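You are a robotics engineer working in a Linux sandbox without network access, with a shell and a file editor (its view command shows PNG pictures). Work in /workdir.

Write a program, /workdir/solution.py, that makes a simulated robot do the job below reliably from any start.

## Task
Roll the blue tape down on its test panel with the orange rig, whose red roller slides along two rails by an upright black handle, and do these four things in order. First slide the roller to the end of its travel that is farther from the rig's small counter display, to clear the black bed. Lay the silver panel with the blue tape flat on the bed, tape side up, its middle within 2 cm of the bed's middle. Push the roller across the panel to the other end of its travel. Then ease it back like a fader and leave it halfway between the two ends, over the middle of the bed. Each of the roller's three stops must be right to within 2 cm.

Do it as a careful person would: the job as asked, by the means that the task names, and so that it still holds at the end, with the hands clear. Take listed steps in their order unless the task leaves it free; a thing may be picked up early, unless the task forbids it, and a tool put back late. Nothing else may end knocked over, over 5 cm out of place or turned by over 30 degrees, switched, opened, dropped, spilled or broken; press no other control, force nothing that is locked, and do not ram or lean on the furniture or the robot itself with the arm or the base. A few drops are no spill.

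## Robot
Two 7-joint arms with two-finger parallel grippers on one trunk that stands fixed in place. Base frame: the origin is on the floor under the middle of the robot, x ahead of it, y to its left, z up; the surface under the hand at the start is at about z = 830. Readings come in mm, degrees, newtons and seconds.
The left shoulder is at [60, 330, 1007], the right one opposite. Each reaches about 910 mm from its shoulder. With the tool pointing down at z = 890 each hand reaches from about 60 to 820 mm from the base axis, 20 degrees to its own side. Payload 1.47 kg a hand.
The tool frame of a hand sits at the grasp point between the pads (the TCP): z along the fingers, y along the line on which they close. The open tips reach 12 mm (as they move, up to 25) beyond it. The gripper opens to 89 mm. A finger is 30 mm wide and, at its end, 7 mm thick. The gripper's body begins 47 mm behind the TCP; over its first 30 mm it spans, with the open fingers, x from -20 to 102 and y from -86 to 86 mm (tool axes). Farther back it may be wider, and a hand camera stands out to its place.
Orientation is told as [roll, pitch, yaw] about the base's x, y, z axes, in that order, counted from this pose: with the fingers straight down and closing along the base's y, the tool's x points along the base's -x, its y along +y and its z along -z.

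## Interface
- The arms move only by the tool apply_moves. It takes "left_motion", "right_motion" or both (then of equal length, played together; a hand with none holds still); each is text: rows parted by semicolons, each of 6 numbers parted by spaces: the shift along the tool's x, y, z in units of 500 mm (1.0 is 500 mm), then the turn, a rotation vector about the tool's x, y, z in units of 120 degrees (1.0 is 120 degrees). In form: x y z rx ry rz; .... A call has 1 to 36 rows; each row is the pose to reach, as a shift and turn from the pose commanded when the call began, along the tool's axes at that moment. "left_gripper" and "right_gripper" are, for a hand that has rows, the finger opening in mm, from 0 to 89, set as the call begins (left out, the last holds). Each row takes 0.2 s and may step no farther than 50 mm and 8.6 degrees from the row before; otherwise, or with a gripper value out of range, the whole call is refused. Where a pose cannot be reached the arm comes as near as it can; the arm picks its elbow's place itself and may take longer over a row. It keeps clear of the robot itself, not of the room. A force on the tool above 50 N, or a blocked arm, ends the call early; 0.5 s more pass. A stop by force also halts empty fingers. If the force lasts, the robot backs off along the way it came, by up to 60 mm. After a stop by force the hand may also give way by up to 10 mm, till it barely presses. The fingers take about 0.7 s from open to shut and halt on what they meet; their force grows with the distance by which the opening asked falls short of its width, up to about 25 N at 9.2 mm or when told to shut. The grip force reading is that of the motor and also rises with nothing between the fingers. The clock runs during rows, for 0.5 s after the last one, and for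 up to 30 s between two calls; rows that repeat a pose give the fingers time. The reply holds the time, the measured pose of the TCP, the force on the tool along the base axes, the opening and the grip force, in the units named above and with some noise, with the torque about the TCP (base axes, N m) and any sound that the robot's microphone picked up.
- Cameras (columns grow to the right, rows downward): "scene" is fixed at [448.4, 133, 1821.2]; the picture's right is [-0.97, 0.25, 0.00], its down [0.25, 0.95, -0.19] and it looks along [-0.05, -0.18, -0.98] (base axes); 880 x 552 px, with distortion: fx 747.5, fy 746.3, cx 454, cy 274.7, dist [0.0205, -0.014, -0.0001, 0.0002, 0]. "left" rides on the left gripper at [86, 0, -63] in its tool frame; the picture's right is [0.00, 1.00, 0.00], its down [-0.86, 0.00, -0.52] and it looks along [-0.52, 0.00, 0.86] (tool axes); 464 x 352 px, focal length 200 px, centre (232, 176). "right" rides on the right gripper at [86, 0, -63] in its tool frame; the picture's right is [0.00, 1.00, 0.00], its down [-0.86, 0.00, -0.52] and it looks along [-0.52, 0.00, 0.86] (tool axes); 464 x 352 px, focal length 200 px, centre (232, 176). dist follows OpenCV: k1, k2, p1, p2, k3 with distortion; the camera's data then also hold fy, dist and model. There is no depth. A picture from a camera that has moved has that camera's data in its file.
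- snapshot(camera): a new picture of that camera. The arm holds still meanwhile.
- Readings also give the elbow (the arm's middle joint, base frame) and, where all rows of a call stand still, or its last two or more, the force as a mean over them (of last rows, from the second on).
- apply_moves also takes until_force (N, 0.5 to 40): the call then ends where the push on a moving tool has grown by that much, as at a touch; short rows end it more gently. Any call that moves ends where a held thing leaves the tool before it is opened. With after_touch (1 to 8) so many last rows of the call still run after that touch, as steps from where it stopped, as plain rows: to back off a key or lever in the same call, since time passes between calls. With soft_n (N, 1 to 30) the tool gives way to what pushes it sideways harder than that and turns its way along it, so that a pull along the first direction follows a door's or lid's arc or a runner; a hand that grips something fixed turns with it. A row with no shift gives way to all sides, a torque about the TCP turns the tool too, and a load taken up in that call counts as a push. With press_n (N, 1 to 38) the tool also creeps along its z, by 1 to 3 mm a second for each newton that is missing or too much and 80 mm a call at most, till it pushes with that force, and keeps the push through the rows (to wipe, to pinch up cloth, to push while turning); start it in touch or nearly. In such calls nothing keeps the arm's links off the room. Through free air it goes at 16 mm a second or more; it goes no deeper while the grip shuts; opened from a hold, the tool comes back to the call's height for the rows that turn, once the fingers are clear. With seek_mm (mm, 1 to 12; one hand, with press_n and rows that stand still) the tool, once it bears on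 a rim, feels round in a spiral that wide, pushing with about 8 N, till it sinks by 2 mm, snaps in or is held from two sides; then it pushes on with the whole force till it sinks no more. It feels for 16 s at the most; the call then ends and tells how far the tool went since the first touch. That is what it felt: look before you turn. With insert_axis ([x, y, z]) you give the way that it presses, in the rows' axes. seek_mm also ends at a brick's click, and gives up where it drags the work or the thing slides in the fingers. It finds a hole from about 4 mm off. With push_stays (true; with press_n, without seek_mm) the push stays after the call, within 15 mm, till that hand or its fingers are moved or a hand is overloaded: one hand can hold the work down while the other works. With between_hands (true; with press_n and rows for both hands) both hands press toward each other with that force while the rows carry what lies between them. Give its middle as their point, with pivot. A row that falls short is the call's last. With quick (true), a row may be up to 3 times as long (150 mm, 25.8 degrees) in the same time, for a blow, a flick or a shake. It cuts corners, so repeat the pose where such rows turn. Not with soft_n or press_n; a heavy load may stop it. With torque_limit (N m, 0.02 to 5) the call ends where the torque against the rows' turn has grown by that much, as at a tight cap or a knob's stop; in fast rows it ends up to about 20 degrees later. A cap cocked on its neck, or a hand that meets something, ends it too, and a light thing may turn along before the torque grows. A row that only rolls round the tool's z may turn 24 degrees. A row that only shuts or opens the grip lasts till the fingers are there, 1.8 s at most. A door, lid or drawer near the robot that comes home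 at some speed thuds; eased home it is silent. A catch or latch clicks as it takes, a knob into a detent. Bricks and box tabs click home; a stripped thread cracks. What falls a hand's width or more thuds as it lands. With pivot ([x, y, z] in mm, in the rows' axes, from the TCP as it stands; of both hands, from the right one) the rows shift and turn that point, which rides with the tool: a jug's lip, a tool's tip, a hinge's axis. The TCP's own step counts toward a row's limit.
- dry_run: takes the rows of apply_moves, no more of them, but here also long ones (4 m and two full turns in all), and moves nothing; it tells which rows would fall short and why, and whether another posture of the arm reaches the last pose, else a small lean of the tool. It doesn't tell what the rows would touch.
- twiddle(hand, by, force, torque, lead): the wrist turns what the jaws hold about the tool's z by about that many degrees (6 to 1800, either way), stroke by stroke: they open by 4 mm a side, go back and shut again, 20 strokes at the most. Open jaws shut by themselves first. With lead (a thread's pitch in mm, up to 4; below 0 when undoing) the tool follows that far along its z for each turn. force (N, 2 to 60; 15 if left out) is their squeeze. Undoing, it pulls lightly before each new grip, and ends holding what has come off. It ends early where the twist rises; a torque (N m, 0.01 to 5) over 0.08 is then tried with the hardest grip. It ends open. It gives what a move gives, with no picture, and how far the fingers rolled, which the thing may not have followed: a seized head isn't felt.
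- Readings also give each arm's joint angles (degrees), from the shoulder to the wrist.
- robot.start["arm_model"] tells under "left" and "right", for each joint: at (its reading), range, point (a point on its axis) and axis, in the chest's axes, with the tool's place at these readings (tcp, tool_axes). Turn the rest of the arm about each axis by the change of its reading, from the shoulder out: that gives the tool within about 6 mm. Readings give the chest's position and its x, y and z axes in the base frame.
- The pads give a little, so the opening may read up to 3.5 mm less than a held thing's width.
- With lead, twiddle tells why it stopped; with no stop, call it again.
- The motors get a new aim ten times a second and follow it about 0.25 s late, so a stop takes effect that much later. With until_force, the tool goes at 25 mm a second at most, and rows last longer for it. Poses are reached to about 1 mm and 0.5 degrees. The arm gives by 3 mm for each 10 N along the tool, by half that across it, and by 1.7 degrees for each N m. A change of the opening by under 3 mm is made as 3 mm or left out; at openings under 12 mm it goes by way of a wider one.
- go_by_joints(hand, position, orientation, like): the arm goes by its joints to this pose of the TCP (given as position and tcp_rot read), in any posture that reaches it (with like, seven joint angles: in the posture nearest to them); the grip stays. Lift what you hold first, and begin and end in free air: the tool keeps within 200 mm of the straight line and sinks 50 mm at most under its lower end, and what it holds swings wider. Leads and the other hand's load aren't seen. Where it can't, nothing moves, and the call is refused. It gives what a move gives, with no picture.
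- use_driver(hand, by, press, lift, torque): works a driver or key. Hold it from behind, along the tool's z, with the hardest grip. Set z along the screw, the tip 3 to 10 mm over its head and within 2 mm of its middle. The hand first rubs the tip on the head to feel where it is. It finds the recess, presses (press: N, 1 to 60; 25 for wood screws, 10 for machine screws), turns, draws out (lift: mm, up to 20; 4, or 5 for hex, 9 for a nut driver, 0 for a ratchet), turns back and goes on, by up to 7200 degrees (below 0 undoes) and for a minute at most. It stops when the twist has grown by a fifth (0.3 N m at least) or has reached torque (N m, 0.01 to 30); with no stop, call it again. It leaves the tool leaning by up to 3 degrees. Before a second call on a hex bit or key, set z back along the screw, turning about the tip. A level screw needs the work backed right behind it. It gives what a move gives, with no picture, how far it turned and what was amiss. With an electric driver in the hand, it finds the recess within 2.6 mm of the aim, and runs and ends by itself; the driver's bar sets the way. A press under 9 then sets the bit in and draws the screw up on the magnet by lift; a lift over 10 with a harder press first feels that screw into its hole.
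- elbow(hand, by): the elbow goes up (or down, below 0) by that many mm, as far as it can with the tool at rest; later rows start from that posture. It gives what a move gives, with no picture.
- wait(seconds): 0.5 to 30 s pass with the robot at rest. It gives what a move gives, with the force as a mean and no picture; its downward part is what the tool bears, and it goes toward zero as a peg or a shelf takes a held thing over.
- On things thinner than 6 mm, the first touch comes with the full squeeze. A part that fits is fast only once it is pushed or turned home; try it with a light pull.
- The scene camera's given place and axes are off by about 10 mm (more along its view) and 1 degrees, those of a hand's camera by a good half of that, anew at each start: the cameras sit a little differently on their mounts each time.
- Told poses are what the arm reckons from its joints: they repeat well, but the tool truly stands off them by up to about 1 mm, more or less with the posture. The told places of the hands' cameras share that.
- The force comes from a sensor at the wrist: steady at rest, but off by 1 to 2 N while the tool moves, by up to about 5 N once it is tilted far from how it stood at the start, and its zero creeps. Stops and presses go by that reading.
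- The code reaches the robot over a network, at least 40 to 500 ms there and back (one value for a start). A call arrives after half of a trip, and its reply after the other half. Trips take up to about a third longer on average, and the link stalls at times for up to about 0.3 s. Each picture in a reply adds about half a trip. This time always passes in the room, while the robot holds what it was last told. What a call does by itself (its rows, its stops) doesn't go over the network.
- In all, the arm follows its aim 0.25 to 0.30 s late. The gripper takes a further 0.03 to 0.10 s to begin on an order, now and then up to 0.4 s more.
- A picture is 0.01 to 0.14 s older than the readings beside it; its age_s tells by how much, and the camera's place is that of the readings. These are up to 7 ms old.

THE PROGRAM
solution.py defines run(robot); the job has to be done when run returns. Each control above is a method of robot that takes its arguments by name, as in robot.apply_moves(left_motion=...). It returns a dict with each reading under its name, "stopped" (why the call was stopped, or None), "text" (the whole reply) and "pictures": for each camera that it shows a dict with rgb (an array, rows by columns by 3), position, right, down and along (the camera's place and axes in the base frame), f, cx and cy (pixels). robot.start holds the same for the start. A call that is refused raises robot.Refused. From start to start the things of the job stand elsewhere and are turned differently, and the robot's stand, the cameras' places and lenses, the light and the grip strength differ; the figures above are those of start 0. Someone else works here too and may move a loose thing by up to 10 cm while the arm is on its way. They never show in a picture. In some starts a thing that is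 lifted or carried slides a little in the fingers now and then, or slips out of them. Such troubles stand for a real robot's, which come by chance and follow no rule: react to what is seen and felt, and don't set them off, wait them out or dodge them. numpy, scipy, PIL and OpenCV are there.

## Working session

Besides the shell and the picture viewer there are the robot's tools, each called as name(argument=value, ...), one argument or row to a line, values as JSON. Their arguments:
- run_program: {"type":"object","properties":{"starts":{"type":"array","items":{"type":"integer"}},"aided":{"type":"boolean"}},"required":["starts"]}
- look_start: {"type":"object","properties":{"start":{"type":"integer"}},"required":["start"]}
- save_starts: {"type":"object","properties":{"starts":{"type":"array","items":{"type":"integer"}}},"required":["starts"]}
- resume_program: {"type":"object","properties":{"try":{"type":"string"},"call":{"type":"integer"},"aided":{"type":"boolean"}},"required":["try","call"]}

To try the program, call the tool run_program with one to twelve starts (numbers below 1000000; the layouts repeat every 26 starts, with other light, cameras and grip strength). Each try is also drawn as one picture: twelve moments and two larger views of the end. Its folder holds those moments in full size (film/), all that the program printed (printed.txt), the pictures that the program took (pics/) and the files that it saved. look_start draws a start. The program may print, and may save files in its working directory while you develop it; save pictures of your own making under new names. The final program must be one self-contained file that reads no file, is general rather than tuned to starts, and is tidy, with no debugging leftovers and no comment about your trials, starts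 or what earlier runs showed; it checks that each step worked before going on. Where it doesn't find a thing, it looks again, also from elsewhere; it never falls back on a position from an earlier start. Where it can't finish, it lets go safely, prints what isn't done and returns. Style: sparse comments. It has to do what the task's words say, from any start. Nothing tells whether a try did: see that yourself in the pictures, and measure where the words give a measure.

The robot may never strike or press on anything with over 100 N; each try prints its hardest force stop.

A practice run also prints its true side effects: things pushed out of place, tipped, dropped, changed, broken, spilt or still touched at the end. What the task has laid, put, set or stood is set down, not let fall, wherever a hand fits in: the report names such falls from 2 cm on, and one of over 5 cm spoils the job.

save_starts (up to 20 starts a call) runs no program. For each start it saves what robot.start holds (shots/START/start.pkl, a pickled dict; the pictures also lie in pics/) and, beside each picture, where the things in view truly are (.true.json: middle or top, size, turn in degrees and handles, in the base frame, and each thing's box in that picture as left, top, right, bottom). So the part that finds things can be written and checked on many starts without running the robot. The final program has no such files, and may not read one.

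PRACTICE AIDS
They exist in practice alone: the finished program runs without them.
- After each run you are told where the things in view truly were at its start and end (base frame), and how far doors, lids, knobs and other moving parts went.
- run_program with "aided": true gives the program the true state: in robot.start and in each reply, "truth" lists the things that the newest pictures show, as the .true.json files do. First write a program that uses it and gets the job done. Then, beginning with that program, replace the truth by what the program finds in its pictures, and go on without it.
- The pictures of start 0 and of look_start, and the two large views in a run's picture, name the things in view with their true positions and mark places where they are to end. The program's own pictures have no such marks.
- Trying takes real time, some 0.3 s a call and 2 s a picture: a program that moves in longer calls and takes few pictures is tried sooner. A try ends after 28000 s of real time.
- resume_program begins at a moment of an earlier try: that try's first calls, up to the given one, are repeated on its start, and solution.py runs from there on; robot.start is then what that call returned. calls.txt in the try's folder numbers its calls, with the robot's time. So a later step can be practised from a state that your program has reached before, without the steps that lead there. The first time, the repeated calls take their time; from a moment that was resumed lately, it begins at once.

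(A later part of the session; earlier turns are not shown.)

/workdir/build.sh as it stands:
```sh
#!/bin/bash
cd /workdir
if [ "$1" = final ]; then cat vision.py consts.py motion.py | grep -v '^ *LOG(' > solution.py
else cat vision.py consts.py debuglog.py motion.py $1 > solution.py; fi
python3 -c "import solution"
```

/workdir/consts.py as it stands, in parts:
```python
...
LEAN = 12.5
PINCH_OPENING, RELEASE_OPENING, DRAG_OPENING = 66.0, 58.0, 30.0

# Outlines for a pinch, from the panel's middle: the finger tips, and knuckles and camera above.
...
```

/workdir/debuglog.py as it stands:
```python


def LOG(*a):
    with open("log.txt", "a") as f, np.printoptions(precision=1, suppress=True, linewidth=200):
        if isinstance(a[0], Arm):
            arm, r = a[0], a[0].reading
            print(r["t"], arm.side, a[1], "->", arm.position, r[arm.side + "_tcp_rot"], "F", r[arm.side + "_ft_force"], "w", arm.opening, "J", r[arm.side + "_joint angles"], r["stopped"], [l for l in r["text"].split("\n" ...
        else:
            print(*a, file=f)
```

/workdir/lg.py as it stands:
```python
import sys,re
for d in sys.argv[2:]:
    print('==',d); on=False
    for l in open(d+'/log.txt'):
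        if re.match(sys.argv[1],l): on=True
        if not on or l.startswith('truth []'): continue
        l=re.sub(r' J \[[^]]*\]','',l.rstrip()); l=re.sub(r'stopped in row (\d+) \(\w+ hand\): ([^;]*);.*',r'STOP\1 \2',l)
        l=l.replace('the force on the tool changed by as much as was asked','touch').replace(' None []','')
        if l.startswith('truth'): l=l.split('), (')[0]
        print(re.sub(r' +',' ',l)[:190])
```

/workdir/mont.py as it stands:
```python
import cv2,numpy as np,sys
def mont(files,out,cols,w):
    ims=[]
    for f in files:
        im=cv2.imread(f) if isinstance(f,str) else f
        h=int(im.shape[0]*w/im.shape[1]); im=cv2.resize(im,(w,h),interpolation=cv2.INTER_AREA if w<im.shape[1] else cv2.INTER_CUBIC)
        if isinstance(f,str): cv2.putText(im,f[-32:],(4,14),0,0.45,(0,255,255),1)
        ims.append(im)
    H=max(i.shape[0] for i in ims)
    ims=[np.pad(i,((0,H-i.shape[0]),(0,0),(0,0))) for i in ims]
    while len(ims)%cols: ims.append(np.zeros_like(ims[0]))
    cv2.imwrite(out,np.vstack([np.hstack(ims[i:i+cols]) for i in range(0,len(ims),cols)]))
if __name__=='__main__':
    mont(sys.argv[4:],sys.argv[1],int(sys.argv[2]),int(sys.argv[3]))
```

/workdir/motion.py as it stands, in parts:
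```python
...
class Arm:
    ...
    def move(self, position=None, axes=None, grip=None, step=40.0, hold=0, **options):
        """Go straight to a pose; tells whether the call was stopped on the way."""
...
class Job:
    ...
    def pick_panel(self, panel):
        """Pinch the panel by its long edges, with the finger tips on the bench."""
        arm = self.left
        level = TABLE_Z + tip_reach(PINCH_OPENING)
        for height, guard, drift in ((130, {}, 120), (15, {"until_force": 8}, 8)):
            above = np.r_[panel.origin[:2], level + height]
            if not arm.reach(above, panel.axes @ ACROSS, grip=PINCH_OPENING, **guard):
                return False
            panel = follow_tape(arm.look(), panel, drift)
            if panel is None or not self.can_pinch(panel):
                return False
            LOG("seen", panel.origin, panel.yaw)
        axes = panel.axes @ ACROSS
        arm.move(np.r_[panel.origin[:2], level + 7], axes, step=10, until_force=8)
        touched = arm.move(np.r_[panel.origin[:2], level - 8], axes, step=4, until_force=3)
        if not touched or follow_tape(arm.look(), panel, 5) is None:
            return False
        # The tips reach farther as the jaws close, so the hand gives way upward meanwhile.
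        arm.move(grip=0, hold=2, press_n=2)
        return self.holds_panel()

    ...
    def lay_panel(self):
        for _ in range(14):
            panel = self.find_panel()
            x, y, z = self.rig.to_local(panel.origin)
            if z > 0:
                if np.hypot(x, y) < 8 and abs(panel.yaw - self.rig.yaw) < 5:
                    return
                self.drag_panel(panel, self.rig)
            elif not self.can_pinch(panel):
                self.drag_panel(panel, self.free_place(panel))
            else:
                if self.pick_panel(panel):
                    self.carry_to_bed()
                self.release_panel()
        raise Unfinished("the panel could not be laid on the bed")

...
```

run_program(
  starts=[221,222,223,224,225,226,227,228,229,230,231,232],
  aided=true,
)

```text
start 221: the program ran to its end; ended at 184 s after 102 calls; force stops 0; side effects: none; picture: runs/014_start221/film.png
truly, at the start (base frame, mm): roll-down rig handle middle [593.0, -180.0, 947.0], slid to 170.0 (shut 0.0, open 240.0); taped test panel middle [365.0, 255.0, 831.0], turned -89.0 degrees; roll-down rig bed top [530.0, -130.0, 855.0], turned -90.0 degrees; roll-down rig fork middle [530.0, -180.0, 937.0], slid to -0.0 (shut 0.0, open 12.0); roll-down rig roller middle [530.0, -180.0, 897.0], turned to -0.0 degrees (shut 0.0, open 360.0)
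truly, at the end (base frame, mm): roll-down rig handle middle [593.0, -129.0, 947.0], slid to 119.2 (shut 0.0, open 240.0); taped test panel middle [530.0, -129.0, 856.0], turned -90.0 degrees; roll-down rig bed top [530.0, -130.0, 855.0], turned -90.0 degrees; roll-down rig fork middle [530.0, -129.0, 938.0], slid to 1.0 (shut 0.0, open 12.0); roll-down rig roller middle [530.0, -129.0, 898.0], turned to 106.8 degrees (shut 0.0, open 360.0); bench vice jaw middle [355.0, 630.0, 900.0], slid to 0.0 (shut 0.0, open 80.0)
truly, parts that move: roll-down rig handle slides from 0 (shut) to 240 (open) mm: 170 at the start, -0 to 240 on the way, 119.2 at the end; roll-down rig fork slides from 0 (shut) to 12 (open) mm: -0 at the start, -0 to 1 on the way, 1 at the end; roll-down rig roller turns from 0 (shut) to 360 (open) degrees: -0 at the start, -0 to 209.3 on the way, 106.8 at the end; bench vice jaw slides from 0 (shut) to 80 (open) mm: 0 at the start, 0 to 0 on the way, 0 at the end; second goods-in bench drawer slides from 0 (shut) to 360 (open) mm: 0 at the start, 0 to 0 on the way, 0 at the end; bench vice screw bar turns from 0 (shut) to 200 (open) degrees: 0 at the start, 0 to 0 on the way, 0 at the end

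start 222: the program ran to its end; ended at 144 s after 72 calls; force stops 0; side effects: none; picture: runs/014_start222/film.png
truly, at the start (base frame, mm): roll-down rig handle middle [543.0, -180.0, 947.0], slid to 170.0 (shut 0.0, open 240.0); taped test panel middle [401.0, 189.0, 831.0], turned -89.0 degrees; roll-down rig bed top [480.0, -130.0, 855.0], turned -90.0 degrees; roll-down rig fork middle [480.0, -180.0, 937.0], slid to -0.0 (shut 0.0, open 12.0); roll-down rig roller middle [480.0, -180.0, 897.0], turned to -0.0 degrees (shut 0.0, open 360.0)
truly, at the end (base frame, mm): roll-down rig handle middle [543.0, -129.0, 947.0], slid to 118.7 (shut 0.0, open 240.0); taped test panel middle [481.0, -130.0, 856.0], turned -90.0 degrees; roll-down rig bed top [480.0, -130.0, 855.0], turned -90.0 degrees; roll-down rig fork middle [480.0, -129.0, 938.0], slid to 1.0 (shut 0.0, open 12.0); roll-down rig roller middle [480.0, -129.0, 898.0], turned to 106.9 degrees (shut 0.0, open 360.0)
truly, parts that move: roll-down rig handle slides from 0 (shut) to 240 (open) mm: 170 at the start, -0 to 240 on the way, 118.7 at the end; roll-down rig fork slides from 0 (shut) to 12 (open) mm: -0 at the start, -0 to 1 on the way, 1 at the end; roll-down rig roller turns from 0 (shut) to 360 (open) degrees: -0 at the start, -0 to 210.8 on the way, 106.9 at the end; second goods-in bench drawer slides from 0 (shut) to 360 (open) mm: 0 at the start, 0 to 0 on the way, 0 at the end; first goods-in bench drawer slides from 0 (shut) to 360 (open) mm: 0 at the start, 0 to 0 on the way, 0 at the end

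start 223: the program ran to its end; ended at 125 s after 72 calls; force stops 0; side effects: none; picture: runs/014_start223/film.png
truly, at the start (base frame, mm): roll-down rig handle middle [593.0, -180.0, 947.0], slid to 170.0 (shut 0.0, open 240.0); taped test panel middle [494.0, 219.0, 831.0], turned -89.0 degrees; roll-down rig bed top [530.0, -130.0, 855.0], turned -90.0 degrees; roll-down rig fork middle [530.0, -180.0, 937.0], slid to -0.0 (shut 0.0, open 12.0); roll-down rig roller middle [530.0, -180.0, 897.0], turned to -0.0 degrees (shut 0.0, open 360.0)
truly, at the end (base frame, mm): roll-down rig handle middle [593.0, -129.0, 947.0], slid to 118.4 (shut 0.0, open 240.0); taped test panel middle [532.0, -132.0, 856.0], turned -90.0 degrees; roll-down rig bed top [530.0, -130.0, 855.0], turned -90.0 degrees; roll-down rig fork middle [530.0, -129.0, 938.0], slid to 0.9 (shut 0.0, open 12.0); roll-down rig roller middle [530.0, -129.0, 898.0], turned to 105.3 degrees (shut 0.0, open 360.0); bench vice jaw middle [355.0, 630.0, 900.0], slid to 0.0 (shut 0.0, open 80.0)
truly, parts that move: roll-down rig handle slides from 0 (shut) to 240 (open) mm: 170 at the start, -0 to 240 on the way, 118.4 at the end; roll-down rig fork slides from 0 (shut) to 12 (open) mm: -0 at the start, -0 to 0.9 on the way, 0.9 at the end; roll-down rig roller turns from 0 (shut) to 360 (open) degrees: -0 at the start, -0 to 212.7 on the way, 105.3 at the end; bench vice jaw slides from 0 (shut) to 80 (open) mm: 0 at the start, 0 to 0 on the way, 0 at the end; second goods-in bench drawer slides from 0 (shut) to 360 (open) mm: 0 at the start, 0 to 0 on the way, 0 at the end; first goods-in bench drawer slides from 0 (shut) to 360 (open) mm: 0 at the start, 0 to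 0 on the way, 0 at the end; bench vice screw bar turns from 0 (shut) to 200 (open) degrees: 0 at the start, 0 to 0 on the way, 0 at the end

start 224: the program ran to its end; ended at 143 s after 72 calls; force stops 0; side effects: none; picture: runs/014_start224/film.png
truly, at the start (base frame, mm): roll-down rig handle middle [543.0, -180.0, 947.0], slid to 170.0 (shut 0.0, open 240.0); taped test panel middle [383.0, 300.0, 831.0], turned -89.0 degrees; roll-down rig bed top [480.0, -130.0, 855.0], turned -90.0 degrees; roll-down rig fork middle [480.0, -180.0, 937.0], slid to -0.0 (shut 0.0, open 12.0); roll-down rig roller middle [480.0, -180.0, 897.0], turned to -0.0 degrees (shut 0.0, open 360.0)
truly, at the end (base frame, mm): roll-down rig handle middle [543.0, -131.0, 947.0], slid to 120.6 (shut 0.0, open 240.0); taped test panel middle [479.0, -130.0, 856.0], turned -91.0 degrees; roll-down rig bed top [480.0, -130.0, 855.0], turned -90.0 degrees; roll-down rig fork middle [480.0, -131.0, 938.0], slid to 1.0 (shut 0.0, open 12.0); roll-down rig roller middle [480.0, -131.0, 898.0], turned to 107.9 degrees (shut 0.0, open 360.0); taped test panel middle [600.0, 430.0, 831.0], turned -90.0 degrees
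truly, parts that move: roll-down rig handle slides from 0 (shut) to 240 (open) mm: 170 at the start, -0 to 240 on the way, 120.6 at the end; roll-down rig fork slides from 0 (shut) to 12 (open) mm: -0 at the start, -0 to 1 on the way, 1 at the end; roll-down rig roller turns from 0 (shut) to 360 (open) degrees: -0 at the start, -0 to 210.8 on the way, 107.9 at the end; second goods-in bench drawer slides from 0 (shut) to 360 (open) mm: 0 at the start, 0 to 0 on the way, 0 at the end; first goods-in bench drawer slides from 0 (shut) to 360 (open) mm: 0 at the start, 0 to 0 on the way, 0 at the end; bench vice jaw slides from 0 (shut) to 80 (open) mm: 0 at the start, 0 to 0 on the way, 0 at the end; bench vice screw bar turns from 0 (shut) to 200 (open) degrees: 0 at the start, 0 to 0 on the way, 0 at the end

start 225: the program ran to its end; ended at 153 s after 78 calls; force stops 0; side effects: none; picture: runs/014_start225/film.png
truly, at the start (base frame, mm): roll-down rig handle middle [643.0, -230.0, 947.0], slid to 170.0 (shut 0.0, open 240.0); taped test panel middle [492.0, 150.0, 831.0], turned -89.0 degrees; roll-down rig bed top [580.0, -180.0, 855.0], turned -90.0 degrees; roll-down rig fork middle [580.0, -230.0, 937.0], slid to -0.0 (shut 0.0, open 12.0); roll-down rig roller middle [580.0, -230.0, 897.0], turned to -0.0 degrees (shut 0.0, open 360.0)
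truly, at the end (base frame, mm): roll-down rig handle middle [643.0, -181.0, 947.0], slid to 121.1 (shut 0.0, open 240.0); taped test panel middle [580.0, -179.0, 856.0], turned -90.0 degrees; roll-down rig bed top [580.0, -180.0, 855.0], turned -90.0 degrees; roll-down rig fork middle [580.0, -181.0, 938.0], slid to 1.0 (shut 0.0, open 12.0); roll-down rig roller middle [580.0, -181.0, 898.0], turned to 114.1 degrees (shut 0.0, open 360.0)
truly, parts that move: roll-down rig handle slides from 0 (shut) to 240 (open) mm: 170 at the start, -0 to 240 on the way, 121.1 at the end; roll-down rig fork slides from 0 (shut) to 12 (open) mm: -0 at the start, -0 to 1 on the way, 1 at the end; roll-down rig roller turns from 0 (shut) to 360 (open) degrees: -0 at the start, -0 to 213.8 on the way, 114.1 at the end; second goods-in bench drawer slides from 0 (shut) to 360 (open) mm: 0 at the start, 0 to 0 on the way, 0 at the end; first goods-in bench drawer slides from 0 (shut) to 360 (open) mm: 0 at the start, 0 to 0 on the way, 0 at the end; bench vice jaw slides from 0 (shut) to 80 (open) mm: 0 at the start, 0 to 0 on the way, 0 at the end

start 226: the program ran to its end; ended at 125 s after 72 calls; force stops 0; side effects: none; picture: runs/014_start226/film.png
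truly, at the start (base frame, mm): roll-down rig handle middle [593.0, -230.0, 947.0], slid to 170.0 (shut 0.0, open 240.0); taped test panel middle [412.0, 226.0, 831.0], turned -89.0 degrees; roll-down rig bed top [530.0, -180.0, 855.0], turned -90.0 degrees; roll-down rig fork middle [530.0, -230.0, 937.0], slid to -0.0 (shut 0.0, open 12.0); roll-down rig roller middle [530.0, -230.0, 897.0], turned to -0.0 degrees (shut 0.0, open 360.0)
truly, at the end (base frame, mm): roll-down rig handle middle [593.0, -178.0, 947.0], slid to 118.2 (shut 0.0, open 240.0); taped test panel middle [529.0, -180.0, 856.0], turned -90.0 degrees; roll-down rig bed top [530.0, -180.0, 855.0], turned -90.0 degrees; roll-down rig fork middle [530.0, -178.0, 938.0], slid to 1.0 (shut 0.0, open 12.0); roll-down rig roller middle [530.0, -178.0, 898.0], turned to 107.1 degrees (shut 0.0, open 360.0); taped test panel middle [595.0, 450.0, 831.0], turned -90.0 degrees
truly, parts that move: roll-down rig handle slides from 0 (shut) to 240 (open) mm: 170 at the start, -0 to 240 on the way, 118.2 at the end; roll-down rig fork slides from 0 (shut) to 12 (open) mm: -0 at the start, -0 to 1 on the way, 1 at the end; roll-down rig roller turns from 0 (shut) to 360 (open) degrees: -0 at the start, -0 to 211.8 on the way, 107.1 at the end; second goods-in bench drawer slides from 0 (shut) to 360 (open) mm: 0 at the start, 0 to 0 on the way, 0 at the end; first goods-in bench drawer slides from 0 (shut) to 360 (open) mm: 0 at the start, 0 to 0 on the way, 0 at the end; bench vice jaw slides from 0 (shut) to 80 (open) mm: 0 at the start, 0 to 0 on the way, 0 at the end; bench vice screw bar turns from 0 (shut) to 200 (open) degrees: 0 at the start, 0 to 0 on the way, 0 at the end

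start 227: the program ran to its end; ended at 248 s after 133 calls; force stops 0; side effects: none; picture: runs/014_start227/film.png
truly, at the start (base frame, mm): roll-down rig handle middle [593.0, -130.0, 947.0], slid to 170.0 (shut 0.0, open 240.0); taped test panel middle [495.0, 279.0, 831.0], turned -89.0 degrees; roll-down rig bed top [530.0, -80.0, 855.0], turned -90.0 degrees; roll-down rig fork middle [530.0, -130.0, 937.0], slid to -0.0 (shut 0.0, open 12.0); roll-down rig roller middle [530.0, -130.0, 897.0], turned to -0.0 degrees (shut 0.0, open 360.0)
truly, at the end (base frame, mm): roll-down rig handle middle [593.0, -79.0, 947.0], slid to 119.1 (shut 0.0, open 240.0); taped test panel middle [528.0, -81.0, 856.0], turned -90.0 degrees; roll-down rig bed top [530.0, -80.0, 855.0], turned -90.0 degrees; roll-down rig fork middle [530.0, -79.0, 938.0], slid to 1.0 (shut 0.0, open 12.0)
truly, parts that move: roll-down rig handle slides from 0 (shut) to 240 (open) mm: 170 at the start, -0 to 240 on the way, 119.1 at the end; roll-down rig fork slides from 0 (shut) to 12 (open) mm: -0 at the start, -0 to 1 on the way, 1 at the end; roll-down rig roller turns from 0 (shut) to 360 (open) degrees: -0 at the start, -0 to 213.1 on the way, 106.7 at the end; second goods-in bench drawer slides from 0 (shut) to 360 (open) mm: 0 at the start, 0 to 0 on the way, 0 at the end; first goods-in bench drawer slides from 0 (shut) to 360 (open) mm: 0 at the start, 0 to 0 on the way, 0 at the end; bench vice jaw slides from 0 (shut) to 80 (open) mm: 0 at the start, 0 to 0 on the way, 0 at the end; bench vice screw bar turns from 0 (shut) to 200 (open) degrees: 0 at the start, 0 to 0 on the way, 0 at the end

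start 228: the program ran to its end; ended at 145 s after 79 calls; force stops 0; side effects: none; picture: runs/014_start228/film.png
truly, at the start (base frame, mm): roll-down rig handle middle [543.0, -180.0, 947.0], slid to 170.0 (shut 0.0, open 240.0); taped test panel middle [452.0, 247.0, 831.0], turned -89.0 degrees; roll-down rig bed top [480.0, -130.0, 855.0], turned -90.0 degrees; roll-down rig fork middle [480.0, -180.0, 937.0], slid to -0.0 (shut 0.0, open 12.0); roll-down rig roller middle [480.0, -180.0, 897.0], turned to -0.0 degrees (shut 0.0, open 360.0)
truly, at the end (base frame, mm): roll-down rig handle middle [543.0, -129.0, 947.0], slid to 118.7 (shut 0.0, open 240.0); taped test panel middle [480.0, -128.0, 856.0], turned -90.0 degrees; roll-down rig bed top [480.0, -130.0, 855.0], turned -90.0 degrees; roll-down rig fork middle [480.0, -129.0, 938.0], slid to 1.0 (shut 0.0, open 12.0); roll-down rig roller middle [480.0, -129.0, 898.0], turned to 111.5 degrees (shut 0.0, open 360.0); bench vice jaw middle [305.0, 630.0, 900.0], slid to 0.0 (shut 0.0, open 80.0); taped test panel middle [555.0, 500.0, 831.0], turned -90.0 degrees
truly, parts that move: roll-down rig handle slides from 0 (shut) to 240 (open) mm: 170 at the start, -0 to 240 on the way, 118.7 at the end; roll-down rig fork slides from 0 (shut) to 12 (open) mm: -0 at the start, -0 to 1.1 on the way, 1 at the end; roll-down rig roller turns from 0 (shut) to 360 (open) degrees: -0 at the start, -0 to 212.8 on the way, 111.5 at the end; bench vice jaw slides from 0 (shut) to 80 (open) mm: 0 at the start, 0 to 0 on the way, 0 at the end; second goods-in bench drawer slides from 0 (shut) to 360 (open) mm: 0 at the start, 0 to 0 on the way, 0 at the end; bench vice screw bar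 turns from 0 (shut) to 200 (open) degrees: 0 at the start, 0 to 0 on the way, 0 at the end

start 229: the program ran to its end; ended at 140 s after 72 calls; force stops 0; side effects: none; picture: runs/014_start229/film.png
truly, at the start (base frame, mm): roll-down rig handle middle [643.0, -180.0, 947.0], slid to 170.0 (shut 0.0, open 240.0); taped test panel middle [510.0, 177.0, 831.0], turned -89.0 degrees; roll-down rig bed top [580.0, -130.0, 855.0], turned -90.0 degrees; roll-down rig fork middle [580.0, -180.0, 937.0], slid to -0.0 (shut 0.0, open 12.0); roll-down rig roller middle [580.0, -180.0, 897.0], turned to -0.0 degrees (shut 0.0, open 360.0)
truly, at the end (base frame, mm): roll-down rig handle middle [643.0, -128.0, 947.0], slid to 118.1 (shut 0.0, open 240.0); taped test panel middle [580.0, -130.0, 856.0], turned -90.0 degrees; roll-down rig bed top [580.0, -130.0, 855.0], turned -90.0 degrees; roll-down rig fork middle [580.0, -128.0, 938.0], slid to 1.0 (shut 0.0, open 12.0)
truly, parts that move: roll-down rig handle slides from 0 (shut) to 240 (open) mm: 170 at the start, -0 to 240 on the way, 118.1 at the end; roll-down rig fork slides from 0 (shut) to 12 (open) mm: -0 at the start, -0 to 1 on the way, 1 at the end; roll-down rig roller turns from 0 (shut) to 360 (open) degrees: -0 at the start, -0 to 213.9 on the way, 108.1 at the end; bench vice jaw slides from 0 (shut) to 80 (open) mm: 0 at the start, 0 to 0 on the way, 0 at the end; bench vice screw bar turns from 0 (shut) to 200 (open) degrees: 0 at the start, 0 to 0 on the way, 0 at the end; second goods-in bench drawer slides from 0 (shut) to 360 (open) mm: 0 at the start, 0 to 0 on the way, 0 at the end; first goods-in bench drawer slides from 0 (shut) to 360 (open) mm: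 0 at the start, 0 to 0 on the way, 0 at the end

start 230: the program ran to its end; ended at 264 s after 134 calls; force stops 0; side effects: none; picture: runs/014_start230/film.png
truly, at the start (base frame, mm): roll-down rig handle middle [593.0, -130.0, 947.0], slid to 170.0 (shut 0.0, open 240.0); taped test panel middle [502.0, 227.0, 831.0], turned -89.0 degrees; roll-down rig bed top [530.0, -80.0, 855.0], turned -90.0 degrees; roll-down rig fork middle [530.0, -130.0, 937.0], slid to -0.0 (shut 0.0, open 12.0); roll-down rig roller middle [530.0, -130.0, 897.0], turned to -0.0 degrees (shut 0.0, open 360.0)
truly, at the end (base frame, mm): roll-down rig handle middle [593.0, -80.0, 947.0], slid to 119.9 (shut 0.0, open 240.0); taped test panel middle [530.0, -80.0, 856.0], turned -90.0 degrees; roll-down rig bed top [530.0, -80.0, 855.0], turned -90.0 degrees; roll-down rig fork middle [530.0, -80.0, 938.0], slid to 1.0 (shut 0.0, open 12.0)
truly, parts that move: roll-down rig handle slides from 0 (shut) to 240 (open) mm: 170 at the start, -0 to 240 on the way, 119.9 at the end; roll-down rig fork slides from 0 (shut) to 12 (open) mm: -0 at the start, -0 to 1 on the way, 1 at the end; roll-down rig roller turns from 0 (shut) to 360 (open) degrees: -0 at the start, -0 to 211.7 on the way, 108.5 at the end; second goods-in bench drawer slides from 0 (shut) to 360 (open) mm: 0 at the start, 0 to 0 on the way, 0 at the end

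start 231: the program ran to its end; ended at 178 s after 102 calls; force stops 0; side effects: none; picture: runs/014_start231/film.png
truly, at the start (base frame, mm): roll-down rig handle middle [593.0, -130.0, 947.0], slid to 170.0 (shut 0.0, open 240.0); taped test panel middle [501.0, 302.0, 831.0], turned -89.0 degrees; roll-down rig bed top [530.0, -80.0, 855.0], turned -90.0 degrees; roll-down rig fork middle [530.0, -130.0, 937.0], slid to -0.0 (shut 0.0, open 12.0); roll-down rig roller middle [530.0, -130.0, 897.0], turned to -0.0 degrees (shut 0.0, open 360.0)
truly, at the end (base frame, mm): roll-down rig handle middle [593.0, -79.0, 947.0], slid to 119.3 (shut 0.0, open 240.0); taped test panel middle [532.0, -86.0, 856.0], turned -91.0 degrees; roll-down rig bed top [530.0, -80.0, 855.0], turned -90.0 degrees; roll-down rig fork middle [530.0, -79.0, 938.0], slid to 0.9 (shut 0.0, open 12.0)
truly, parts that move: roll-down rig handle slides from 0 (shut) to 240 (open) mm: 170 at the start, 0 to 240 on the way, 119.3 at the end; roll-down rig fork slides from 0 (shut) to 12 (open) mm: -0 at the start, -0 to 0.9 on the way, 0.9 at the end; roll-down rig roller turns from 0 (shut) to 360 (open) degrees: -0 at the start, -0 to 213.9 on the way, 101 at the end; second goods-in bench drawer slides from 0 (shut) to 360 (open) mm: 0 at the start, 0 to 0 on the way, 0 at the end; first goods-in bench drawer slides from 0 (shut) to 360 (open) mm: 0 at the start, 0 to 0 on the way, 0 at the end; bench vice jaw slides from 0 (shut) to 80 (open) mm: 0 at the start, 0 to 0 on the way, 0 at the end; bench vice screw bar turns from 0 (shut) to 200 (open) degrees: 0 at the start, 0 to 0 on the way, 0 at the end

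start 232: the program ran to its end; ended at 151 s after 72 calls; force stops 0; side effects: none; picture: runs/014_start232/film.png
truly, at the start (base frame, mm): roll-down rig handle middle [543.0, -130.0, 947.0], slid to 170.0 (shut 0.0, open 240.0); taped test panel middle [376.0, 354.0, 831.0], turned -89.0 degrees; roll-down rig bed top [480.0, -80.0, 855.0], turned -90.0 degrees; roll-down rig fork middle [480.0, -130.0, 937.0], slid to -0.0 (shut 0.0, open 12.0); roll-down rig roller middle [480.0, -130.0, 897.0], turned to -0.0 degrees (shut 0.0, open 360.0)
truly, at the end (base frame, mm): roll-down rig handle middle [543.0, -79.0, 947.0], slid to 118.7 (shut 0.0, open 240.0); taped test panel middle [481.0, -82.0, 856.0], turned -90.0 degrees; roll-down rig bed top [480.0, -80.0, 855.0], turned -90.0 degrees; roll-down rig fork middle [480.0, -79.0, 938.0], slid to 0.9 (shut 0.0, open 12.0); roll-down rig roller middle [480.0, -79.0, 898.0], turned to 103.9 degrees (shut 0.0, open 360.0)
truly, parts that move: roll-down rig handle slides from 0 (shut) to 240 (open) mm: 170 at the start, -0 to 240 on the way, 118.7 at the end; roll-down rig fork slides from 0 (shut) to 12 (open) mm: -0 at the start, -0 to 1 on the way, 0.9 at the end; roll-down rig roller turns from 0 (shut) to 360 (open) degrees: -0 at the start, -0 to 210.5 on the way, 103.9 at the end; second goods-in bench drawer slides from 0 (shut) to 360 (open) mm: 0 at the start, 0 to 0 on the way, 0 at the end; first goods-in bench drawer slides from 0 (shut) to 360 (open) mm: 0 at the start, 0 to 0 on the way, 0 at the end; bench vice jaw slides from 0 (shut) to 80 (open) mm: 0 at the start, 0 to 0 on the way, 0 at the end; bench vice screw bar turns from 0 (shut) to 200 (open) degrees: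 0 at the start, 0 to 0 on the way, 0 at the end
```

```bash
cd /workdir; cat > ev.sh <<'E'
for d in "$@"; do python3 lg.py near $d | awk '/^==/{print} /^truth/{t=$0} /^panel /{printf "  find %s  %s\n", substr($0,7,26), substr(t,8,42)} /^held/{print "     ",substr($0,1,36), substr(t,8,42), $NF} /left the tool|limit|blocked/{print "     ",substr($0,1,150)} / right /{exit}'; done
E
bash ev.sh runs/014_start{221,227,230,231,225,228}
```

```text
== runs/014_start221
  find [-165.8 385.4 -22. ] 0.954  ([365.0, 255.0, 831.0], -89.0, 0)]
      71.6 left [ 401.7 -129.5 863.1] -> [401.5 24.8 863.2] [0.1, 0.0, 90.5] F [-0.2, -0.1, 0.3] w 0.0 STOP13 the held thing left the tool
  find [-130.4 190.1 -22. ] 1.361  ([400.0, 59.0, 831.0], -88.0, 0)]
      93.5 left [ 401.7 -129.5 862.9] -> [401.6 -41.5 862.4] [0.2, -0.2, 90.6] F [-0.2, -0.2, -0.1] w 0.0 STOP6 the held thing left the tool
  find [-127.2 148.7 -22. ] 0.638  ([402.0, 18.0, 831.0], -89.0, 0)]
      held [-128.6 -0.1 -12. ] 0.087488278 ([401.0, -129.0, 841.0], -90.0, 0)] False
  find [0.5 0.3 3. ] -0.540466308  ([530.0, -129.0, 856.0], -90.0, 0)]
== runs/014_start227
  find [-33.7 359.3 -22. ] 1.1576  ([495.0, 279.0, 831.0], -89.0, 0)]
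      62.5 left [399.5 294. 862.7] -> [422.6 289.9 862.7] [-0.4, 0.1, 91.1] F [0.1, 0.3, 0.3] w 0.0 STOP4 the held thing left the tool
  find [-47.7 361. -22. ] 1.24477  ([481.0, 281.0, 831.0], -89.0, 0)]
      84.8 left [400.7 -79.4 862.8] -> [399.3 286. 862.5] [-0.1, 0.2, 91.4] F [-0.2, 0.2, 0.0] w 11.3 STOP1 the held thing left the tool
  find [-128.9 376.5 -22. ] 0.969  ([400.0, 296.0, 831.0], -89.0, 0)]
      held [-130. 0.7 -12.2] -0.2610626220 ([400.0, -80.0, 841.0], -90.0, 0)] False
      113.3 left [493.7 -79.9 887.9] -> [452.3 -79.2 887.6] [0.1, 0.0, 90.4] F [-0.1, 0.2, 0.0] w 0.0 STOP3 the held thing left the tool
  find [-99.7 2.5 -22. ] 2.285302  ([429.0, -78.0, 831.0], -88.0, 0)]
  find [-121.2 1.5 -22. ] 0.47742  ([407.0, -79.0, 831.0], -89.0, 0)]
      held [-128.6 1.1 -11.6] 0.3905689716 ([401.0, -79.0, 842.0], -90.0, 0)] False
      161.6 left [508.7 -80. 890.8] -> [507.5 -81. 891. ] [-12.7, -0.1, 90.2] F [0.4, 0.4, 0.2] w 16.4 STOP4 the held thing left the tool
  find [-19. -0.9 3. ] -1.0793991  ([510.0, -81.0, 856.0], -91.0, 0)]
  find [-1. -1.5 3. ] -0.14537048  ([528.0, -82.0, 856.0], -90.0, 0)]
== runs/014_start230
  find [-29.3 307.2 -22. ] 0.4658  ([502.0, 227.0, 831.0], -89.0, 0)]
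  find [ 24.2 311.2 -22. ] 0.8265  ([555.0, 231.0, 831.0], -89.0, 0)]
  find [ -2.8 312.2 -22. ] 1.8936  ([528.0, 231.0, 831.0], -87.0, 0)]
      held [-127.4 -0.2 -10.9] -1.01776885 ([401.0, -79.0, 843.0], -91.0, 0)] False
      113.2 left [401.9 -77.7 887.9] -> [401.9 -77.5 888.2] [0.1, 0.1, 89.3] F [-0.2, 0.5, -0.2] w 22.4 STOP3 the held thing left the tool
  find [-130.3 0.5 -22. ] -0.9907  ([400.0, -78.0, 831.0], -91.0, 0)]
      held [-125.9 1.1 -11.8] -1.079345703 ([402.0, -78.0, 841.0], -91.0, 1)] False
      141.2 left [401.8 -79.1 887.9] -> [401.4 -78.4 887.8] [0.0, 0.0, 89.3] F [0.2, -0.4, -0.4] w 13.3 STOP3 the held thing left the tool
  find [-136.8 0.9 -22. ] 2.98763  ([394.0, -78.0, 831.0], -86.0, 0)]
      162.8 left [395.4 -77.4 863.2] -> [394.7 -76.5 862.1] [0.0, 0.2, 93.2] F [0.0, -0.4, 0.0] w 26.0 STOP3 the held thing left the tool
  find [-135.3 3. -22. ] 2.257644  ([395.0, -76.0, 831.0], -87.0, 0)]
      held [-126. 0.7 -11.9] -0.8695297241 ([402.0, -79.0, 841.0], -90.0, 0)] False
  find [-0.1 -2.1 3. ] -1.1355590  ([530.0, -80.0, 856.0], -90.0, 0)]
== runs/014_start231
  find [-30.8 384.8 -22. ] 0.2965  ([501.0, 302.0, 831.0], -89.0, 0)]
      65.2 left [403.1 -78.5 863.2] -> [405.4 81.9 863.6] [-0.1, -0.2, 89.8] F [-0.2, 0.0, 0.0] w 18.8 STOP13 the held thing left the tool
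  find [-125.7 220.2 -22. ] -0.05  ([406.0, 137.0, 831.0], -90.0, 0)]
      86.6 left [403.1 -78.5 863. ] -> [404.9 32.8 862.6] [0.0, -0.1, 89.5] F [-0.7, 0.0, 0.0] w 0.0 STOP7 the held thing left the tool
  find [-126.3 173.2 -22. ] -1.96  ([406.0, 90.0, 831.0], -91.0, 0)]
      held [-125.9 0.5 -11.8] -1.670135498 ([403.0, -84.0, 842.0], -91.0, 0)] False
  find [ 0.6 -6.1 3. ] -1.5202865  ([532.0, -86.0, 856.0], -91.0, 0)]
== runs/014_start225
  find [-88.2 331.2 -22. ] 0.9086  ([492.0, 150.0, 831.0], -89.0, 0)]
  find [-140.5 287.8 -22. ] -6.04  ([440.0, 107.0, 831.0], -96.0, 0)]
      held [-126.8 0.7 -12.6] -0.147682189 ([451.0, -177.0, 841.0], -90.0, 0)] False
  find [0.8 0.2 3. ] -0.112220764  ([580.0, -179.0, 856.0], -90.0, 0)]
== runs/014_start228
  find [-26.7 376.2 -22. ] 1.4409  ([452.0, 247.0, 831.0], -89.0, 0)]
  find [ -3.6 465.3 -22. ] 0.6841  ([476.0, 339.0, 831.0], -90.0, 0)]
      held [-125.3 0.4 -11.7] 1.4701551198 ([352.0, -128.0, 842.0], -89.0, 0)] False
  find [1.4 2. 3. ] 0.44051945209  ([480.0, -128.0, 856.0], -90.0, 0)]
```

```bash
cd /workdir; python3 lg.py near runs/014_start231 | grep -v right | tail -32 | head -20; grep "^near" runs/014_start231/log.txt; ls runs/014_start231/pics | grep left.png | tr '\n' ' '; f=($(ls runs/014_start231/pics/*left.png | tail -5)); python3 mont.py my/m1.png 3 464 ${f[@]}
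```

```text
100.2 left [407.6 95.7 856.7] -> [408. 95.4 856.6] [-0.2, 0.0, 88.6] F [-0.5, 0.2, -0.1] w 66.0
101.7 left [407.6 95.7 841.7] -> [408.5 95.6 850. ] [-0.2, 0.0, 88.7] F [-0.8, 0.1, 0.6] w 66.0 STOP4 touch
truth [([406.0, 90.0, 831.0], -91.0, 0)]
103.9 left None -> [407.9 95.4 853.1] [-0.1, 0.1, 88.6] F [-0.8, 0.1, 0.6] w 49.9
105.3 left [407.9 95.4 863.1] -> [407.8 95.4 862.8] [-0.1, 0.1, 88.6] F [-0.4, 0.4, -1.2] w 49.9
106.2 left [405.3 95.4 863.1] -> [405.2 95.7 862.6] [-0.1, 0.0, 88.5] F [-0.7, 0.1, -1.2] w 49.9
108.7 left [403.1 -78.5 863.1] -> [403.7 -78.7 863.1] [0.0, 0.0, 89.1] F [-0.8, 0.3, -1.2] w 49.9
truth [([403.0, -84.0, 842.0], -91.0, 0)]
held [-125.9 0.5 -11.8] -1.670135498046875 False
110.3 left [403.1 -79.2 887.9] -> [402.7 -78.8 888. ] [0.0, -0.1, 89.6] F [-0.6, 0.0, -1.2] w 49.9
112.2 left [496.1 -80.3 887.9] -> [496.4 -81. 887.8] [0.0, -0.1, 89.2] F [-0.9, -0.2, -1.5] w 49.9
113.8 left [511.2 -80.5 890.8] -> [511.1 -79.9 891.1] [-12.4, 0.1, 89.2] F [-0.4, -0.6, -1.5] w 49.9
115.1 left [526.2 -80.7 888.8] -> [525.8 -81.3 888.4] [-12.7, 0.0, 89.3] F [0.2, -0.1, -1.5] w 49.9
116.4 left [525.8 -81.3 838.4] -> [526. -81.1 883.9] [-12.7, 0.0, 89.3] F [0.5, -0.7, -0.1] w 49.9 STOP3 touch
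118.1 left None -> [526. -81.1 883.9] [-12.7, 0.0, 89.3] F [0.1, -0.4, 0.1] w 57.6
119.5 left [518. -81. 895.9] -> [517.1 -81.4 896.1] [-12.7, 0.0, 89.2] F [-0.1, 0.0, -0.4] w 57.6
121.0 left [481.1 -80.5 985. ] -> [481.9 -80.6 984.5] [-12.7, 0.0, 89.3] F [-0.1, 0.0, -0.6] w 57.6
122.8 left [ 402.8 51.6 1105. ] -> [ 402.2 51.7 1106. ] [0.0, 15.2, 89.2] F [-1.0, 0.2, 0.1] w 88.3
truth [([532.0, -86.0, 856.0], -91.0, 0)]
panel [ 0.6 -6.1 3. ] -1.5202865600585938
near [531.1 -80.1 855. ] -0.715032777112841 [98, 100, 100, 99, 92, 87, 26] [ 2.   3.3 -2.1  0.1  0.1  0.7]
000_left.png 025_left.png 028_left.png 031_left.png 033_left.png 035_left.png 038_left.png 041_left.png 051_left.png 053_left.png 057_left.png 060_left.png 070_left.png 072_left.png 075_left.png 078_left.png 084_left.png 096_left.png 
```

View /workdir/my/m1.png

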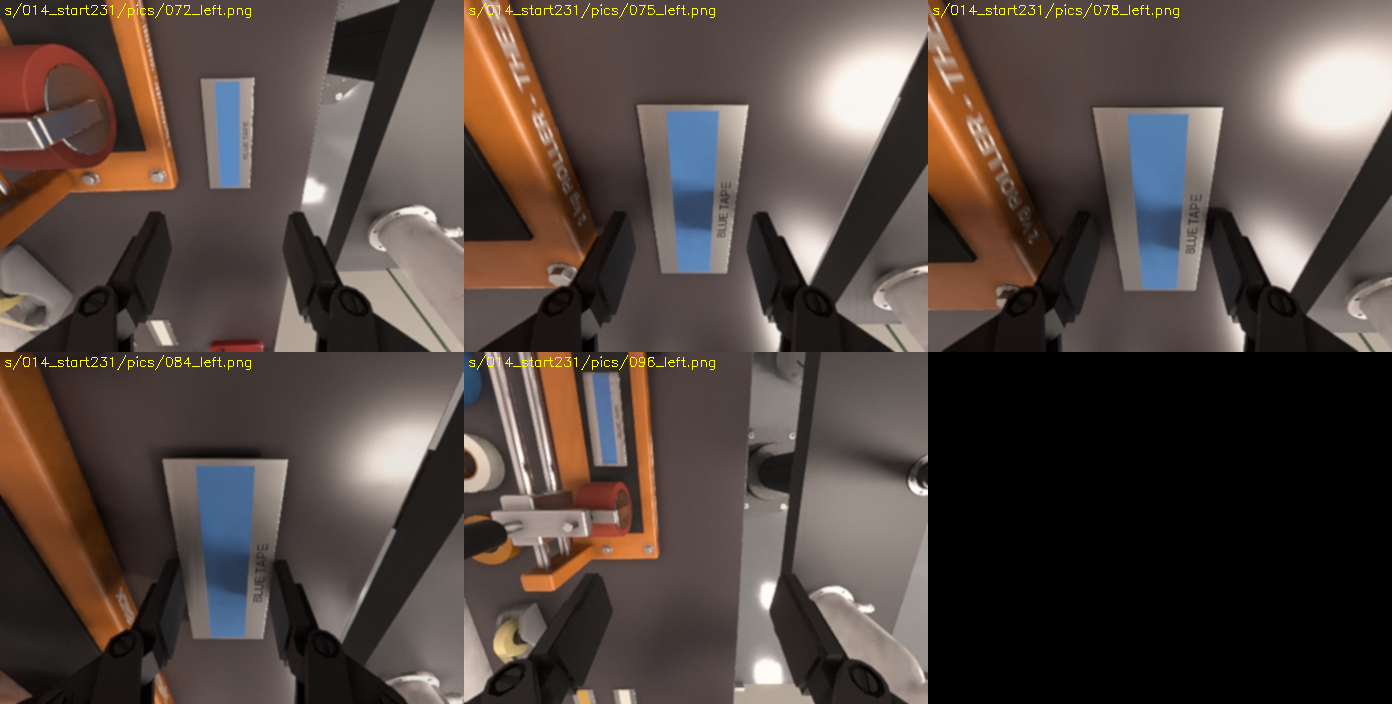

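```bash
cd /workdir; python3 - <<'E'
s=open('consts.py').read()
s=s.replace('''PINCH_OPENING, RELEASE_OPENING, DRAG_OPENING = 66.0, 58.0, 30.0
''','''PINCH_OPENING, HOLD_OPENING, RELEASE_OPENING, DRAG_OPENING = 66.0, 39.0, 58.0, 30.0
''')
open('consts.py','w').write(s)
s=open('motion.py').read()
s=s.replace('arm.move(grip=0, hold=2, press_n=2)','arm.move(grip=HOLD_OPENING, hold=3, press_n=2)').replace('for _ in range(14):','for _ in range(25):')
open('motion.py','w').write(s)
s=open('debuglog.py').read()
s=s.replace('"w", arm.opening, "J"','"w", arm.opening, "ff", r[arm.side + "_finger_force"], "J"')
open('debuglog.py','w').write(s)
E
./build.sh
```

```text
(no output)
```

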